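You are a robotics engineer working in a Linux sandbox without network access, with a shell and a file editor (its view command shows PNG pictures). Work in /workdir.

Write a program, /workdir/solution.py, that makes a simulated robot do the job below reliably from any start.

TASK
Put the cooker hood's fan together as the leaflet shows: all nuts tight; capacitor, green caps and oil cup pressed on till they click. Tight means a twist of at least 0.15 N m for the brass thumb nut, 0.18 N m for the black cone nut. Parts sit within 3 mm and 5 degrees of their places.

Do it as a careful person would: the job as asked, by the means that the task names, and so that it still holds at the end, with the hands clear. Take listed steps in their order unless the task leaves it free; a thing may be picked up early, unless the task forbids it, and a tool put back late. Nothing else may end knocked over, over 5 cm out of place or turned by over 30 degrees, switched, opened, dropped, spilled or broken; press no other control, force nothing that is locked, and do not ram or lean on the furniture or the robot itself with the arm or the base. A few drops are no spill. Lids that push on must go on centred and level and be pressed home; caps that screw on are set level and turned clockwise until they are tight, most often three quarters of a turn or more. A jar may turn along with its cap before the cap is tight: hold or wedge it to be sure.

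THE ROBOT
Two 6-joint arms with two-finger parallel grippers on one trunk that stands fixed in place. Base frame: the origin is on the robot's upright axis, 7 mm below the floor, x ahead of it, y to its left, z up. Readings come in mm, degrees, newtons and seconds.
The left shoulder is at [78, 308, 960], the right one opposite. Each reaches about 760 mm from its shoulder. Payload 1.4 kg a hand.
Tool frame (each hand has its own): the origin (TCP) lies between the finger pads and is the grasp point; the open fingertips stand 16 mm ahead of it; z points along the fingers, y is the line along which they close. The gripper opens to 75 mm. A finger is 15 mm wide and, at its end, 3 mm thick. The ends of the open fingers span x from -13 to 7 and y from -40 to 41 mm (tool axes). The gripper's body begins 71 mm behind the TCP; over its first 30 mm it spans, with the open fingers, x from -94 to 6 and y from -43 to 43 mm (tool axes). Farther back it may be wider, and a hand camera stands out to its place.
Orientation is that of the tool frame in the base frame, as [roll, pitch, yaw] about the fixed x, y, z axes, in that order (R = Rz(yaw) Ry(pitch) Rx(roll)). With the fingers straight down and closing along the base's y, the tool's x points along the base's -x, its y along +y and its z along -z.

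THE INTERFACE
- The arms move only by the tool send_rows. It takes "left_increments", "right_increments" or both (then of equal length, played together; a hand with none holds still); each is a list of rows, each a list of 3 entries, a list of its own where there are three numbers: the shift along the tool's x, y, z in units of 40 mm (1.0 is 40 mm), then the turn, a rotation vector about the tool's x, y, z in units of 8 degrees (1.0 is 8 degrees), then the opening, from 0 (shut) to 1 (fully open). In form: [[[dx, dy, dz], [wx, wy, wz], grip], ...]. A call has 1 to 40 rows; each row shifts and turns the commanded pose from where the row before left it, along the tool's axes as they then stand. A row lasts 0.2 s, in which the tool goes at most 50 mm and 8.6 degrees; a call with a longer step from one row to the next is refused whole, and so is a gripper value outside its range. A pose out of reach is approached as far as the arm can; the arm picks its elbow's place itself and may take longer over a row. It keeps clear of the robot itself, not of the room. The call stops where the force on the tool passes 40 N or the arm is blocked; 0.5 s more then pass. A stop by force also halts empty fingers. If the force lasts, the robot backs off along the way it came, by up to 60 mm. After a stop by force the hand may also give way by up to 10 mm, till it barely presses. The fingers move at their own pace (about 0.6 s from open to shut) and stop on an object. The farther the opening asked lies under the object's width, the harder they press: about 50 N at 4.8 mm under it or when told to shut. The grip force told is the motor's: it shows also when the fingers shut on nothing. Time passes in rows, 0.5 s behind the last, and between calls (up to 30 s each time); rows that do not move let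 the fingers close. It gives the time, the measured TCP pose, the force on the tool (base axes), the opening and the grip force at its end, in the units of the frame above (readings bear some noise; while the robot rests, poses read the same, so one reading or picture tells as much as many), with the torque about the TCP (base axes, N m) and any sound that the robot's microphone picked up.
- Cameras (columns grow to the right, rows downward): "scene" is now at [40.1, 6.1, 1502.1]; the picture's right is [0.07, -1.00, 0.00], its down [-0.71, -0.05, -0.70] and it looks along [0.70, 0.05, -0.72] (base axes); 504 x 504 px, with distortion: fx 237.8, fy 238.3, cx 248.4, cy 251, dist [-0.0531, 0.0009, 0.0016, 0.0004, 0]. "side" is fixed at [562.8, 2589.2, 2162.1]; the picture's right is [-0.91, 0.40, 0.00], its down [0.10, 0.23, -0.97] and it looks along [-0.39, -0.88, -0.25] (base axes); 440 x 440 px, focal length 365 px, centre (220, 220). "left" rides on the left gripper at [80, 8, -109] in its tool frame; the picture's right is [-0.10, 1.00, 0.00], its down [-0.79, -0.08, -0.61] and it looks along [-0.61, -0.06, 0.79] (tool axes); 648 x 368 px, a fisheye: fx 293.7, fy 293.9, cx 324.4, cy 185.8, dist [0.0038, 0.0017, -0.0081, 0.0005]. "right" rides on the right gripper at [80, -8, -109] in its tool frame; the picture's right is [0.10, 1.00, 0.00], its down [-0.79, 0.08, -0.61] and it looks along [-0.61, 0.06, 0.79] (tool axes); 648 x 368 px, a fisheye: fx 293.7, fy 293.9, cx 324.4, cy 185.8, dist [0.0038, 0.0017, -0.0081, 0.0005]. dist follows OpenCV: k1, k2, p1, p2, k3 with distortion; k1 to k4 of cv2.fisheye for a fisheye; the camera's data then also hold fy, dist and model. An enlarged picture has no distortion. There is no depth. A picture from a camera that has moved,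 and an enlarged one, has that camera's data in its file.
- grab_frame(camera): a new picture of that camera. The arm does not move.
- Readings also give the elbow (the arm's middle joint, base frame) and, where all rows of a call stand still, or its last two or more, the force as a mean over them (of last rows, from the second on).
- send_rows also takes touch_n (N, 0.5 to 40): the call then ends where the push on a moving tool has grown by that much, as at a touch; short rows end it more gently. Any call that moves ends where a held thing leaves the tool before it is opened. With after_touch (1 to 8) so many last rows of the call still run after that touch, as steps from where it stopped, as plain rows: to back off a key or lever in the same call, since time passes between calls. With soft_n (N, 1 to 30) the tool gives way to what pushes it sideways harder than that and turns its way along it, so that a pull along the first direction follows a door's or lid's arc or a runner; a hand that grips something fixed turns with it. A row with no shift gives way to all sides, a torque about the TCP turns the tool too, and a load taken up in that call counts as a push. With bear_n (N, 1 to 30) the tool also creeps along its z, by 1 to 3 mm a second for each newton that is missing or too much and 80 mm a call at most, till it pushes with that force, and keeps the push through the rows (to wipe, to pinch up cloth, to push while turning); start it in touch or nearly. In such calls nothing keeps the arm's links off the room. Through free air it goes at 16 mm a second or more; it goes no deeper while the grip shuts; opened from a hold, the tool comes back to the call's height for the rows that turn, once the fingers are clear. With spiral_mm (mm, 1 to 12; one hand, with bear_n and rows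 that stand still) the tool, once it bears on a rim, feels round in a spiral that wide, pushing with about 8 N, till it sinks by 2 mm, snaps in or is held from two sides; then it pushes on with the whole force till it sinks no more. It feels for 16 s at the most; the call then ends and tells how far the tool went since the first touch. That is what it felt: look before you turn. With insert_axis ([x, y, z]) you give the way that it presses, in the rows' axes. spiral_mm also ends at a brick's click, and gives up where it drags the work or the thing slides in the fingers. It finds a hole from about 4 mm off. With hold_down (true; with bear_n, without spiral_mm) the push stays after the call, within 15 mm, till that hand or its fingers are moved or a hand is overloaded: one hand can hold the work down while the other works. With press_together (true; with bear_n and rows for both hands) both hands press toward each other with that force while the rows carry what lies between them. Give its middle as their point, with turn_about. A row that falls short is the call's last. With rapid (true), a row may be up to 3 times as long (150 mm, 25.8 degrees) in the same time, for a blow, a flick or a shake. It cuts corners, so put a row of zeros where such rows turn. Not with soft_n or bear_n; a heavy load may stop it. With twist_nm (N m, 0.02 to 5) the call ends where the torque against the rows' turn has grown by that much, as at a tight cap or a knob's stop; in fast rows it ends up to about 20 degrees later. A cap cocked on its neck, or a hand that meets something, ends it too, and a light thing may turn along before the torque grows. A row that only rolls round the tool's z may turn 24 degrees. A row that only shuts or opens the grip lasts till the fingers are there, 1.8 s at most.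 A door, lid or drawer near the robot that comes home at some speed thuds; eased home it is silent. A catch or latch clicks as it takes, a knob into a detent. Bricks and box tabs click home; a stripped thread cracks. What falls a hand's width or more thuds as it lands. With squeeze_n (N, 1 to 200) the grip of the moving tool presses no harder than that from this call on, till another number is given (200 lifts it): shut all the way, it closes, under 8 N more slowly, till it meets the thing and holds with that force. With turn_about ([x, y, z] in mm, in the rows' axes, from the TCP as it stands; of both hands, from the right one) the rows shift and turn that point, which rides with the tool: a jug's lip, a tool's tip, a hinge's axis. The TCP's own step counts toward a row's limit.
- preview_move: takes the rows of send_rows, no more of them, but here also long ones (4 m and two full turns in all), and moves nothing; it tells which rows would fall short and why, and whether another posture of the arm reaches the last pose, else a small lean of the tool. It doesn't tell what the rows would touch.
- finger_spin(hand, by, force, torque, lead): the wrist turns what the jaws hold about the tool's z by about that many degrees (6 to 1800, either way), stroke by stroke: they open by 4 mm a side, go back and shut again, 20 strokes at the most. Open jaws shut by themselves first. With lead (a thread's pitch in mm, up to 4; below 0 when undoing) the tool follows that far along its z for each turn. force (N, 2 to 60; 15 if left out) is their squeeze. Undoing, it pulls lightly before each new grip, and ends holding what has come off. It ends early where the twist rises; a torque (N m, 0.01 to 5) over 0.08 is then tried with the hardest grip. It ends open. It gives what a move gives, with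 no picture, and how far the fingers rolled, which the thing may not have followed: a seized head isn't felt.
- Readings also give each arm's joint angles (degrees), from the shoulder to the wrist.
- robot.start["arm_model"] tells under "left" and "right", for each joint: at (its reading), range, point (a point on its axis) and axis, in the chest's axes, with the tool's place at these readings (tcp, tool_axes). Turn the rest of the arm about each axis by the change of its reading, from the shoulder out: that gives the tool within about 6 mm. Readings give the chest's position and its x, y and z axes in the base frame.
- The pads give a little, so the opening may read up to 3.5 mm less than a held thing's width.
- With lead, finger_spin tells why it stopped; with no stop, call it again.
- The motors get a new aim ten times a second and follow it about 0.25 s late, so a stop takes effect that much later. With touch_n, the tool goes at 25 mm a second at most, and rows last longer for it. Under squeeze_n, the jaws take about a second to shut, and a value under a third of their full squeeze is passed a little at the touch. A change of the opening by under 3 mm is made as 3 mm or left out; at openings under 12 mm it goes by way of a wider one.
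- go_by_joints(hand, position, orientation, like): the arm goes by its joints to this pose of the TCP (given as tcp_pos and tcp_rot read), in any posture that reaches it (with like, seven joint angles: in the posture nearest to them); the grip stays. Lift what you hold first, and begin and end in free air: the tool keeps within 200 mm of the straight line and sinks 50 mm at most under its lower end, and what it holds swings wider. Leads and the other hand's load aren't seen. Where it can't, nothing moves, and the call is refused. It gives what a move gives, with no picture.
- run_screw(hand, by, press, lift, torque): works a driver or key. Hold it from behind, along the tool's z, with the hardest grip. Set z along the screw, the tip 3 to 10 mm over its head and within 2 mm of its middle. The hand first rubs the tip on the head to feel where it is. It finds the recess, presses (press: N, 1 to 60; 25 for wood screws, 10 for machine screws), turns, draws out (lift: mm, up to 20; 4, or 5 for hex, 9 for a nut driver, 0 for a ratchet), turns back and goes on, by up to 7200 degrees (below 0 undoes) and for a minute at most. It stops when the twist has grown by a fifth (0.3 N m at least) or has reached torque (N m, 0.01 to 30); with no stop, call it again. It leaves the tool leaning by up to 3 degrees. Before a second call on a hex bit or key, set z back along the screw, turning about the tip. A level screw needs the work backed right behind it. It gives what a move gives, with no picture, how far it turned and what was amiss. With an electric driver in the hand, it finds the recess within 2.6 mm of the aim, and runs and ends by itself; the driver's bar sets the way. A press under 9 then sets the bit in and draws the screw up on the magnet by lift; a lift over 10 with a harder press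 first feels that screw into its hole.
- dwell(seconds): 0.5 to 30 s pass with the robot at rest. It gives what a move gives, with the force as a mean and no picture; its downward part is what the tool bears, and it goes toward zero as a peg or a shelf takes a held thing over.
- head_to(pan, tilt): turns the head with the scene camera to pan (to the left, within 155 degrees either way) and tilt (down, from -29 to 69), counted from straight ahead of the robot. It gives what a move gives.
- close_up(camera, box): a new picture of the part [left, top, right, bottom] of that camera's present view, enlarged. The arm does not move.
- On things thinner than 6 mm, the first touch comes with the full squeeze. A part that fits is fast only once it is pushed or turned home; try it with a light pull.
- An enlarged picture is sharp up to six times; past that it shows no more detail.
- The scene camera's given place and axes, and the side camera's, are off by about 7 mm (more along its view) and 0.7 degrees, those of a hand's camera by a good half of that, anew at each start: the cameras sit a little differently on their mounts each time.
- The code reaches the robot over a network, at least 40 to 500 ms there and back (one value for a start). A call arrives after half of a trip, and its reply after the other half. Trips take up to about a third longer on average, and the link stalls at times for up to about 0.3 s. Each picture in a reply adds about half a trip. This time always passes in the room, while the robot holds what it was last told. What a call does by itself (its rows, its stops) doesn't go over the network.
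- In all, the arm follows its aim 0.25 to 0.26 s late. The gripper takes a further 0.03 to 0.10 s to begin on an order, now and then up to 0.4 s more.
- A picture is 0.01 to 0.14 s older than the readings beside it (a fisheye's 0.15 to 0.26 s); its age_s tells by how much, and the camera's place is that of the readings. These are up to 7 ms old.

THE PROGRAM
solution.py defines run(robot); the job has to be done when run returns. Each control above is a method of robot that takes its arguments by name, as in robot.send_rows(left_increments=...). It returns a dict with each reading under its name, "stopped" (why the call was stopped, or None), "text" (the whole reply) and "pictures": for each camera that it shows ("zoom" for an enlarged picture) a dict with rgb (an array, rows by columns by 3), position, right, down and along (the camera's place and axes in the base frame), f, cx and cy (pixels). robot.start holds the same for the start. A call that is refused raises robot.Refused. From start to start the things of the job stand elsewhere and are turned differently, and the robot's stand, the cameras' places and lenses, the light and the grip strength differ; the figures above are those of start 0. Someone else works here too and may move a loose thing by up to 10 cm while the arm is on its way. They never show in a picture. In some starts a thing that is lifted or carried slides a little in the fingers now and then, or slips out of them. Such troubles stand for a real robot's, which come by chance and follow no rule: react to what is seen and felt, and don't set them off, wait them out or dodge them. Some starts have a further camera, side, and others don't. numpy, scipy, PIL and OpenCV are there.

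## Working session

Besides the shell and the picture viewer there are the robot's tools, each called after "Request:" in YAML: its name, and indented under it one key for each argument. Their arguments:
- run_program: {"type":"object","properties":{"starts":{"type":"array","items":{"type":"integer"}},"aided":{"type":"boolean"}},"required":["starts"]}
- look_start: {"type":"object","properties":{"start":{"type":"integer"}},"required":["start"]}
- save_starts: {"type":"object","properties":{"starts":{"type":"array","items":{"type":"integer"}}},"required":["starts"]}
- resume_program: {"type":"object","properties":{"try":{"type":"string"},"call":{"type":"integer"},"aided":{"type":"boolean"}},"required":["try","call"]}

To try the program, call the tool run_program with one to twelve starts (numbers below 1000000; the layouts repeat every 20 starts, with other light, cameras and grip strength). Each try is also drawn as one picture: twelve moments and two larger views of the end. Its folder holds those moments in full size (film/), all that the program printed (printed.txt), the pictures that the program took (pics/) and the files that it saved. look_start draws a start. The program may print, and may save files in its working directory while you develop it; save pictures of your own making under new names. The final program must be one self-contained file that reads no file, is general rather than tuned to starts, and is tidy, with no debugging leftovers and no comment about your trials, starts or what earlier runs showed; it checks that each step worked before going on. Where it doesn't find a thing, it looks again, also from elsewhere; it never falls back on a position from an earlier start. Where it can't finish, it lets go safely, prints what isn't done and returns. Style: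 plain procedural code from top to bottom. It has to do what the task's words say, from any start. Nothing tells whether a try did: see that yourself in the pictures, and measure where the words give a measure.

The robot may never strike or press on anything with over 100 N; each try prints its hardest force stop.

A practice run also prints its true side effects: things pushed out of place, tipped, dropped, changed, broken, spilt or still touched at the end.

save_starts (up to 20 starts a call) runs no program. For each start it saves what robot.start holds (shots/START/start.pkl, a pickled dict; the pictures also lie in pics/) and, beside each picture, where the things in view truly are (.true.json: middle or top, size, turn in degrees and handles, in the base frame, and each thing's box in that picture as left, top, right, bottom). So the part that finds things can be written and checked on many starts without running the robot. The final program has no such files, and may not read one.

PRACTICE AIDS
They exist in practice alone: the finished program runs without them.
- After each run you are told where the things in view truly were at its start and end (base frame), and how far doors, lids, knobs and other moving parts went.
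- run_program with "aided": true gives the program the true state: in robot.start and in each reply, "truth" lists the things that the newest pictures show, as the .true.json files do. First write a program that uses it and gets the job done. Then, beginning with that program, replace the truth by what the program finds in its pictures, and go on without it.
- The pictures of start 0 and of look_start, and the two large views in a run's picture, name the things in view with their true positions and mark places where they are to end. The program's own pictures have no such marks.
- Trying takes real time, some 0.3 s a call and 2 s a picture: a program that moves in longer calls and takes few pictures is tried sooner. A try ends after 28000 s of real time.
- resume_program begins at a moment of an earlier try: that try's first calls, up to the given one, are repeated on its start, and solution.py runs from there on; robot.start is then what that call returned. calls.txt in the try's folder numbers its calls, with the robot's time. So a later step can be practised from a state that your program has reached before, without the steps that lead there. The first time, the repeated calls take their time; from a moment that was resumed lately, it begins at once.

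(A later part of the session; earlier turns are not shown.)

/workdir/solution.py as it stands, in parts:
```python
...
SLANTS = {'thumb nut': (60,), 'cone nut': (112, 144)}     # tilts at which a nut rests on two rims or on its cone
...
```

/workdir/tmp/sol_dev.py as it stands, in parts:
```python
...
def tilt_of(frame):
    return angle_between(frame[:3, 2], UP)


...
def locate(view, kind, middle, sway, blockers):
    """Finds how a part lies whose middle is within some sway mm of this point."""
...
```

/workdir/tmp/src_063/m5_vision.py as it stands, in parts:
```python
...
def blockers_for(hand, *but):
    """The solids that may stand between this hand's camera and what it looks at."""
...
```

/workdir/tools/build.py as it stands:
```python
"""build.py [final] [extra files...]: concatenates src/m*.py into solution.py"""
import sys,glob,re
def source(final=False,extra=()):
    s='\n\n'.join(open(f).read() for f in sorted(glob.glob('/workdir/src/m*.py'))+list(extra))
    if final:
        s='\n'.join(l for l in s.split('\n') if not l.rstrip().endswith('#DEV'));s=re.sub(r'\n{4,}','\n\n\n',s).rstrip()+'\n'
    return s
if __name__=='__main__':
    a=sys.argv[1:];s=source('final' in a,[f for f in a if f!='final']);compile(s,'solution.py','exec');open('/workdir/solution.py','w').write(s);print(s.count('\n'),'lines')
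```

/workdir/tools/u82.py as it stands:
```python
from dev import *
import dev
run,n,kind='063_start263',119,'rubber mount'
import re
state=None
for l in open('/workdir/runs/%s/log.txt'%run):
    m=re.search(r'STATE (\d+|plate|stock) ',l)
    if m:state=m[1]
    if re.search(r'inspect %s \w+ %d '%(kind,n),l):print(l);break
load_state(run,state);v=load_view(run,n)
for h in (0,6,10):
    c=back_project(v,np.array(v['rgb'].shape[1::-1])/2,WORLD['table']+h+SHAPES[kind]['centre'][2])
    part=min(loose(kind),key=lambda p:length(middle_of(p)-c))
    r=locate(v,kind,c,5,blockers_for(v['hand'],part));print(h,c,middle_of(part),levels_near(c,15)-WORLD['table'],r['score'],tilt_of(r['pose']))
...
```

```bash
cd /workdir/tools; cat >> u82.py <<'EOF'
new=dev.resting_turns
dev.resting_turns=lambda k,l:[t for t in new(k,l) if abs(tilt_of(t)-50)>1 and abs(tilt_of(t)-130)>1]
r=locate(v,kind,c,5,blockers_for(v['hand'],part));print('old',r['score'],tilt_of(r['pose']))
dev.resting_turns=new
r=locate(v,kind,c+(-4,4,0),5,blockers_for(v['hand'],part));print('new, nearer',r['score'],tilt_of(r['pose']))
EOF
python3 u82.py | tail -2; cat ../src/m5_vision.py
```

```text
old 0.469875042765338 89.97315575257116
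new, nearer 0.9672410238411754 0.12244855588078682
# ------------------------------------------------------------------- seeing

FISHEYE_FOCAL, FISHEYE_CENTRE, FISHEYE_SIZE = 293.8, np.array([324.0, 185.0]), np.array([648, 368])


def camera_now(hand):
    return tool_now(hand) @ camera_mount(hand, ARM[hand]['calibration'])


def take_view(hand, centre, half):
    """An enlarged picture of a square of the hand camera's frame. Its camera data refine the joint readings."""
    half = min(max(half, 54), 184)
    centre = np.clip(centre, half, FISHEYE_SIZE - half)
    box = [int(round(edge)) for edge in np.r_[centre - half, centre + half]]
    picture = WORLD['robot'].close_up(camera=hand, box=box)['pictures']['zoom']
    DEV['calls'] += 1  #DEV
    axes = np.array([picture['right'], picture['down'], picture['along']]).T @ CAMERA_MOUNT[hand][:3, :3].T
    ARM[hand]['camera offsets'].append((np.array(picture['position']) - ARM[hand]['read'][0]) @ axes)
    q = inverse(hand, pose(axes, picture['position'] - axes @ np.median(ARM[hand]['camera offsets'], axis=0)))
    if len(ARM[hand]['camera offsets']) in (1, 5, 20, 100): note('mount', hand, np.median(ARM[hand]['camera offsets'], axis=0) - CAMERA_MOUNT[hand][:3, 3])  #DEV
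    if q is not None:
        store_joints(hand, q)
    view = {'rgb': picture['rgb'], 'focal': picture['f'], 'centre': np.array([picture['cx'], picture['cy']]) - 0.5,
            'hand': hand, 'q': ARM[hand]['q'], 'camera': camera_now(hand)}
    view['free'] = free_pixels(view, tool_now(hand), ARM[hand]['width'])
    DEV['n'] += 1; view['n'] = DEV['n']; view['width'] = ARM[hand]['width']; view['tool'] = tool_now(hand)  #DEV
    pickle.dump({k: (v if k != 'rgb' else cv2.imencode('.jpg', v, [1, 96, cv2.IMWRITE_JPEG_SAMPLING_FACTOR, cv2.IMWRITE_JPEG_SAMPLING_FACTOR_444])[1]) for k, v in view.items() if k != 'free'}, open('view%03d.pkl' % DEV['n'], 'wb'))  #DEV
    return view


def photograph(hand, point, radius):
    """An enlarged picture of a ball in space."""
    seen = apply(invert(camera_now(hand)), point)
    centre = FISHEYE_CENTRE + FISHEYE_FOCAL * math.atan2(length(seen[:2]), seen[2]) * unit(seen[:2])
    return take_view(hand, centre, FISHEYE_FOCAL * math.atan(radius / length(seen)))


def project(view, points):
    seen = apply(invert(view['camera']), points)
    return seen[..., :2] / np.maximum(seen[..., 2:], 1) * view['focal'] + view['centre']


def free_pixels(view, tool, width):
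    """Marks what the hand's own fingers and body leave uncovered."""
    free = np.zeros(view['rgb'].shape[:2], np.uint8)
    free[2:-2, 2:-2] = 1
    border = int(view['focal'] * (0.012 if WORLD['mats'] else 0.04))
    pieces = [finger_corners(width, side)[rows] for side in (1, -1)
              for rows in (slice(30), slice(24, 42), slice(36, 54))]
    for corners in pieces + [box_corners(HAND_BOXES[0])]:
        hull = cv2.convexHull(project(view, apply(tool, corners)).astype(np.int32))
        cv2.fillConvexPoly(free, hull, 0)
        cv2.polylines(free, [hull], True, 0, 2 * border + 1)
    return free


def is_free(view, pixels):
    cells = np.clip(np.round(pixels).astype(int), 0, np.array(view['free'].shape[::-1]) - 1)
    return view['free'][cells[..., 1], cells[..., 0]] > 0


# Each colour's log red/green, log blue/green and log brightness, and how much each may vary.
COLOURS = {'wood': ((0.26, -0.27, 4.85), (0.05, 0.06, 0.6)), 'yellow': ((0.13, -0.51, 5.03), (0.05, 0.09, 0.5)),
           'orange': ((0.39, -0.38, 4.97), (0.05, 0.06, 0.4)), 'grey': ((0.02, -0.04, 4.95), (0.08, 0.08, 0.7)),
           'black': ((0.0, 0.01, 4.35), (0.08, 0.08, 0.35)), 'white': ((0.04, -0.07, 5.45), (0.07, 0.07, 0.28)),
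           'red': ((0.81, -0.12, 4.55), (0.15, 0.1, 0.6)), 'green': ((-0.6, -0.5, 4.65), (0.2, 0.2, 0.6)),
           'blue': ((-0.35, 0.4, 4.65), (0.2, 0.2, 0.6)), 'brass': ((0.26, -0.82, 4.45), (0.08, 0.14, 0.4)),
           'brown': ((0.44, -0.58, 4.6), (0.08, 0.1, 0.3)), 'slate': ((-0.01, 0.0, 4.4), (0.1, 0.15, 0.35))}
FINGER_TINT = (0.037, -0.039)


def log_colours(view):
    logs = np.log(cv2.resize(view['rgb'], None, fx=0.5, fy=0.5, interpolation=cv2.INTER_AREA) + np.float32(8))
    return cv2.transform(logs, np.array([[1, -1, 0], [0, -1, 1], [1 / 3] * 3]))


def colour_cast(view):
    """The camera's tint, as it shows on the hand's own grey fingers."""
    fingers = cv2.erode(1 - view['free'][::2, ::2], np.ones((25, 25), np.uint8)) > 0
    return np.median(log_colours(view)[fingers], axis=0)[:2] - FINGER_TINT


def colours(view):
    """The picture at half size in log colours, balanced on the table and the mats."""
    if 'colours' not in view:
        image, balance = log_colours(view), np.r_[ARM[view['hand']]['cast'], 0]
        sample = image[::4, ::4][view['free'][::8, ::8] > 0]
        offsets = sample[:, None] - [COLOURS[name][0] for name in ('wood', 'yellow', 'orange')]
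        for _ in range(2):
            near = offsets[np.linalg.norm((offsets - balance)[..., :2], axis=2) < 0.05]
            balance = np.median(near, axis=0) if len(near) > 150 else balance
        view['colours'] = image - np.float32(balance)
    return view['colours']


def likeness(view, colour):
    """How much each free pixel of the half-size picture is of this colour."""
    middle, sigma = np.float32(COLOURS[colour])
    misses = cv2.transform(np.square((colours(view) - middle) / sigma), np.ones((1, 3)))
    return np.exp(-0.5 * misses) * view['free'][::2, ::2]


def gradients(view):
    if 'gradients' not in view:
        image = 20 * np.sqrt(cv2.GaussianBlur(view['rgb'].astype(np.float32), (0, 0), 0.9) + 10)
        view['gradients'] = [cv2.Sobel(image, -1, 1, 0, scale=0.125), cv2.Sobel(image, -1, 0, 1, scale=0.125)]
    return view['gradients']


def edge_maps(view):
    """Edge strength in each of eight directions, at a quarter of the picture's size."""
    if 'edge_maps' not in view:
        gx, gy = gradients(view)
        xx, yy, xy = [cv2.pyrDown(cv2.transform(product, np.ones((1, 3)))) for product in (gx * gx, gy * gy, gx * gy)]
        view['edge_maps'] = []
        for angle in np.arange(8) * math.pi / 8:
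            c, s = math.cos(angle), math.sin(angle)
            power = xx * (c * c) + yy * (s * s) + xy * (2 * c * s)
            strength = power / (power + 8) * np.square(np.square(power / (xx + yy + 1e-6)))
            coarse = cv2.dilate(strength, np.ones((3, 3), np.uint8))[::2, ::2]
            view['edge_maps'].append(cv2.GaussianBlur(coarse, (0, 0), 0.7))
    return view['edge_maps']


def hidden_by(shape, frame, points, eye):
    """Which points this solid hides from the eye."""
    back = np.linalg.inv(frame)
    points, eye = apply(back, points), apply(back, eye)
    far = np.linalg.norm(eye - points, axis=1, keepdims=True)
    rays = (eye - points) / far
    near = np.linalg.norm(np.cross(shape['centre'] - points, rays), axis=1) < shape['size']
    p, d, far = points[near], rays[near], far[near]
    level = shape['cones'][:, 3] == shape['cones'][:, 5]
    with np.errstate(all='ignore'):
        x, y, r0, z0, r1, _ = shape['cones'][level].T
        t = (z0 - p[:, 2:]) / d[:, 2:]
        r = np.hypot(p[:, :1] + t * d[:, :1] - x, p[:, 1:2] + t * d[:, 1:2] - y)
        hit = ((t > 0.6) & (t < far) & ((r - r0) * (r - r1) < 0)).any(axis=1)
        x, y, r0, z0, r1, z1 = shape['cones'][~level].T
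        slope = (r1 - r0) / (z1 - z0)
        x, y, r = p[:, :1] - x, p[:, 1:2] - y, r0 + slope * (p[:, 2:] - z0) - 0.02
        a = d[:, :1] ** 2 + d[:, 1:2] ** 2 - (slope * d[:, 2:]) ** 2
        b = x * d[:, :1] + y * d[:, 1:2] - r * slope * d[:, 2:]
        root = np.sqrt(b * b - a * (x * x + y * y - r * r))
        for t in ((root - b) / a, (-root - b) / a):
            z = p[:, 2:] + t * d[:, 2:]
            hit |= ((t > 0.6) & (t < far) & ((z - z0) * (z - z1) < 0)).any(axis=1)
        for low, high, turn in shape['blocks']:
            t0, t1 = (low + 0.02 - p @ turn) / (d @ turn), (high - 0.02 - p @ turn) / (d @ turn)
            enter, leave = np.minimum(t0, t1).max(axis=1), np.maximum(t0, t1).min(axis=1)
            hit |= (leave > enter) & (leave > 0.6) & (enter < far[:, 0])
    near[near] = hit
    return near


def is_hidden(view, points, solids):
    """Which points lie outside the picture, or behind the hand or one of these solids."""
    hidden = ~is_free(view, project(view, points))
    for shape, frame in solids:
        hidden[~hidden] = hidden_by(shape, frame, points[~hidden], view['camera'][:3, 3])
    return hidden


def hidden_share(hand, tool, point, radius, blockers):
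    """How much of a ball's top and sides these solids hide from the hand's camera."""
    eye, ball = apply(tool, CAMERA_MOUNT[hand][:3, 3]), point + radius * np.vstack([np.eye(3), -np.eye(3)[:2]])
    return np.any([hidden_by(shape, frame, ball, eye) for shape, frame in blockers], axis=0).mean()


def edges_of(shape, frame, eye):
    """Points and tangents of a solid's creases and of its silhouette from the eye."""
    eye = apply(np.linalg.inv(frame), eye)
    x, y, radius, z, slope, stretch = shape['walls'].T
    cosine = (radius + slope * (eye[2] - z)) / (np.hypot(eye[0] - x, eye[1] - y) + 1e-6)
    shown = np.einsum('nij,nj->ni', shape['flanks'], eye - shape['creases']).prod(axis=1) <= 0
    points, tangents = [shape['creases'][shown]], [shape['tangents'][shown]]
    for side in (1, -1):
        angle = np.arctan2(eye[1] - y, eye[0] - x) + side * np.arccos(np.clip(cosine, -1, 1))
        c, s, real = np.cos(angle), np.sin(angle), np.abs(cosine) < 1
        points.append(np.c_[x + radius * c, y + radius * s, z][real])
        tangents.append(np.c_[slope * c * stretch, slope * s * stretch, stretch][real])
    return apply(frame, np.vstack(points)), np.vstack(tangents) @ frame[:3, :3].T


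def outline(view, model, frame, blockers):
    """The visible edges of a model (shapes with their poses in it): points, pixels, normals, lengths."""
    eye = view['camera'][:3, 3]
    solids = [(shape, frame @ seat) for shape, seat in model]
    points, tangents = map(np.vstack, zip(*[edges_of(shape, at, eye) for shape, at in solids]))
    shown = ~is_hidden(view, points, list(blockers) + solids[::-1])
    points, pixels = points[shown], project(view, points[shown])
    along = project(view, points + 0.01 * tangents[shown]) - pixels
    lengths = np.linalg.norm(along, axis=1) + 1e-9
    return points, pixels, along[:, ::-1] * (1, -1) / lengths[:, None], 100 * lengths


def edges_across(view, pixels, normals, reach):
    """Offsets and strengths of the picture's edges along each normal."""
    steps = np.arange(-reach - 1, reach + 2)
    where = (pixels[:, None] + steps[:, None] * normals[:, None]).astype(np.float32)
    gx, gy = [cv2.remap(gradient, where, None, cv2.INTER_LINEAR) for gradient in gradients(view)]
    power = np.square(gx * normals[:, None, :1] + gy * normals[:, None, 1:]).sum(axis=2)
    strength = power / (power + 4) * (power / ((gx * gx + gy * gy).sum(axis=2) + 1e-6)) ** 4
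    size = np.sqrt(power)
    a, b, c = size[:, :-2], size[:, 1:-1], size[:, 2:]
    offsets = steps[1:-1] + np.clip(0.5 * (a - c) / np.minimum(a - 2 * b + c, -1e-6), -0.5, 0.5)
    return offsets, np.where((b >= a) & (b > c), strength[:, 1:-1], 0)


def pixel_rates(view, points):
    """How each point's pixel moves with the point."""
    axes = view['camera'][:3, :3].T
    seen = apply(invert(view['camera']), points)[..., None]
    return (axes[:2] - seen[..., :2, :] / seen[..., 2:, :] * axes[2]) * view['focal'] / seen[..., 2:, :]


def align(view, model, frame, doubt, blockers=()):
    """Slides the model's outline over the picture to where it matches best."""
    points, pixels, normals, _ = outline(view, model, frame, blockers)
    if len(points) < 10:
        return frame, 0.0
    rates = pixel_rates(view, points.mean(axis=0))
    scatter = rates @ doubt[:3, :3] @ rates.T + 4 * np.eye(2)
    reach = min(45, 1 + int(0.6 * math.sqrt(scatter.diagonal().max())))
    maps = [np.pad(strength, reach + 1) for strength in edge_maps(view)]
    votes = np.zeros((2 * reach + 1, 2 * reach + 1), np.float32)
    bins = np.round(np.arctan2(normals[:, 1], normals[:, 0]) * 8 / math.pi).astype(int) % 8
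    for (x, y), direction in zip((np.round(pixels / 4).astype(int) + 1).tolist(), bins.tolist()):
        votes += maps[direction][y:y + 2 * reach + 1, x:x + 2 * reach + 1]
    shifts = 4.0 * (np.indices(votes.shape)[::-1].reshape(2, -1).T - reach)
    scores = votes.ravel() / len(points) - 0.008 * (shifts @ np.linalg.inv(scatter) * shifts).sum(axis=1)
    best = shifts[scores.argmax()]
    return shifted(frame, doubt[:3, :3] @ rates.T @ np.linalg.solve(scatter, best)), scores.max()


def fit(view, model, expected, doubt, blockers=(), start=None, widths=(4, 2.5, 1.5, 1.0)):
    """Fits a model's pose to the picture's edges, given the expected pose and its covariance.

    The result's score is the share of the model's edges that the picture shows.
    """
    frame = align(view, model, expected, doubt, blockers)[0] if start is None else start
    middle = pose(np.eye(3), model[0][0]['centre'])
    trust = np.linalg.inv(doubt)
    for width in widths:
        points, pixels, normals, lengths = outline(view, model, frame, blockers)
        if len(points) < 10:
            return {'pose': expected, 'doubt': doubt, 'score': 0.0, 'support': 0.0}
        local = apply(invert(frame), points)
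        offsets, strengths = edges_across(view, pixels, normals, int(3 * width) + 1)
        lengths = np.minimum(lengths, 15)
        for _ in range(4):
            points, pivot = apply(frame, local), (frame @ middle)[:3, 3]
            misses = offsets - ((project(view, points) - pixels) * normals).sum(axis=1, keepdims=True)
            odds = strengths * np.exp(-0.5 * np.square(misses / width))
            total = odds.sum(axis=1)
            weights = total / (total + 0.25) * lengths / max(15, lengths.sum() / 80) / width
            slopes = np.einsum('ni,nij->nj', normals, pixel_rates(view, points))
            slopes = np.c_[slopes, np.radians(np.cross(points - pivot, slopes))]
            firmness = slopes.T @ (slopes * weights[:, None]) + trust
            pull = slopes.T @ (weights * (odds * misses).sum(axis=1) / (total + 1e-9))
            step = np.linalg.solve(firmness, pull + trust @ difference(expected @ middle, frame @ middle))
            frame = shifted(turned_about(frame, pivot, rotation_of(step[3:])), step[:3])
    found = (strengths * np.exp(-0.5 * np.square(misses / 1.5))).max(axis=1)
    return {'pose': frame, 'doubt': np.linalg.inv(firmness), 'score': found @ lengths / lengths.sum(),
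            'support': (found - 0.25) @ lengths}


def model_of(kind):
    return [(SHAPES[kind], np.eye(4))]


def blockers_for(hand, *but):
    """The solids that may stand between this hand's camera and what it looks at."""
    solids = [(SHAPES[thing['kind']], pose_of(thing)) for thing in things(*but)]
    solids += [(make_shape([], [((2 - x, 2 - y, 0), (x - 2, y - 2, z - 2.5), 0)], 80), frame)
               for frame, (x, y, z) in WORLD['mats']]
    load = load_of(hand)
    return solids + ([(load[0], tool_now(hand) @ load[1])] if load else [])


def viewpoints(hand, point, nearest, farthest, count, askew=10):
    """Random postures from which the hand's camera has a point in its open field."""
    random = WORLD['random']
    back = invert(camera_mount(hand, ARM[hand]['calibration']))
    bearing = heading(point - shoulder(hand))
    found = []
    for _ in range(60 * count):
        gaze = (rot_z(bearing + random.uniform(-60, 60)) @ rot_y(180 - random.uniform(12, 62))
                @ rot_z(90 + random.uniform(-2, 2) * askew))
        axes = gaze @ rot_x(-random.uniform(4, 20)) @ rot_y(random.uniform(-askew, askew))
        q = joints_for(hand, pose(axes, point - gaze[:, 2] * random.uniform(nearest, farthest)) @ back, 3)
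        if q is not None:
            found.append(q)
        if len(found) == count:
            break
    return found
def show(view, label, *items):  #DEV
    image = view['rgb'][..., ::-1].copy()  #DEV
    for model, frame, *rest in items:  #DEV
        for u in outline(view, model, frame, *(rest or [()]))[1]: cv2.circle(image, tuple(np.round(u * 8).astype(int)), 10, (255, 0, 255), -1, cv2.LINE_AA, 3)  #DEV
    image = image[::-1, ::-1].copy()  #DEV
    for colour, thick in (((0, 0, 0), 6), ((255, 255, 255), 2)): cv2.putText(image, '%d %s' % (view['n'], label), (8, 634), 0, 1.1, colour, thick)  #DEV
    if DEV['save']: cv2.imwrite('v%03d.jpg' % view['n'], image)  #DEV
    return image  #DEV
```

```bash
cd /workdir; python3 tools/build.py final; python3 tools/lint.py | tail; grep -n "DEV\|note(\|pickle\|open(\|truth\|traceback" solution.py | head; awk 'length>120' solution.py | wc -l; python3 -c "import solution" && cp solution.py tmp/final_066.py; rm -rf tmp/src_066; cp -r src tmp/src_066
sync; head -32 solution.py
```

```text
2795 lines
shadows slip_on depth
shadows slip_on angle
shadows screw_down back
shadows handle_grasp back
shadows search_for_plate x
shadows search_for_plate y
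shadows bring_plate depth
long []
words []
{'slack': 6, 'robot': 4, 'clicked': 9, 'mats': 5, 'plate': 35, 'table': 16, 'parts': 7, 'walls': 1, 'random': 2, 'surprise': 7, 'bench': 5, 'foot': 2, 'leaflet': 1, 'edge': 3, 'right': 2, 'left': 2}
0
"""Puts the cooker hood's fan together as its leaflet shows.

The arms calibrate themselves on the back plate, find the parts with the hand
cameras and pull the plate within reach. Then each part is stood upright if need
be, picked, lined up by eye, seated, pressed or screwed home, and checked.

Lengths are in mm, angles in degrees, poses are 4 x 4 matrices in the base frame.
"""
import contextlib
import heapq
import itertools
import math

import cv2
import numpy as np

SIDE = {'left': 1.0, 'right': -1.0}
OTHER = {'left': 'right', 'right': 'left'}
UP = np.array([0.0, 0.0, 1.0])

ARM = {}     # for each hand: its readings, command, calibration and load
WORLD = {}   # the robot, the table, the mats, the plate and the parts


# ---------------------------------------------------------------- geometry

def rot_x(angle):
    c, s = math.cos(math.radians(angle)), math.sin(math.radians(angle))
    return np.array([[1, 0, 0], [0, c, -s], [0, s, c]])


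def rot_y(angle):
```

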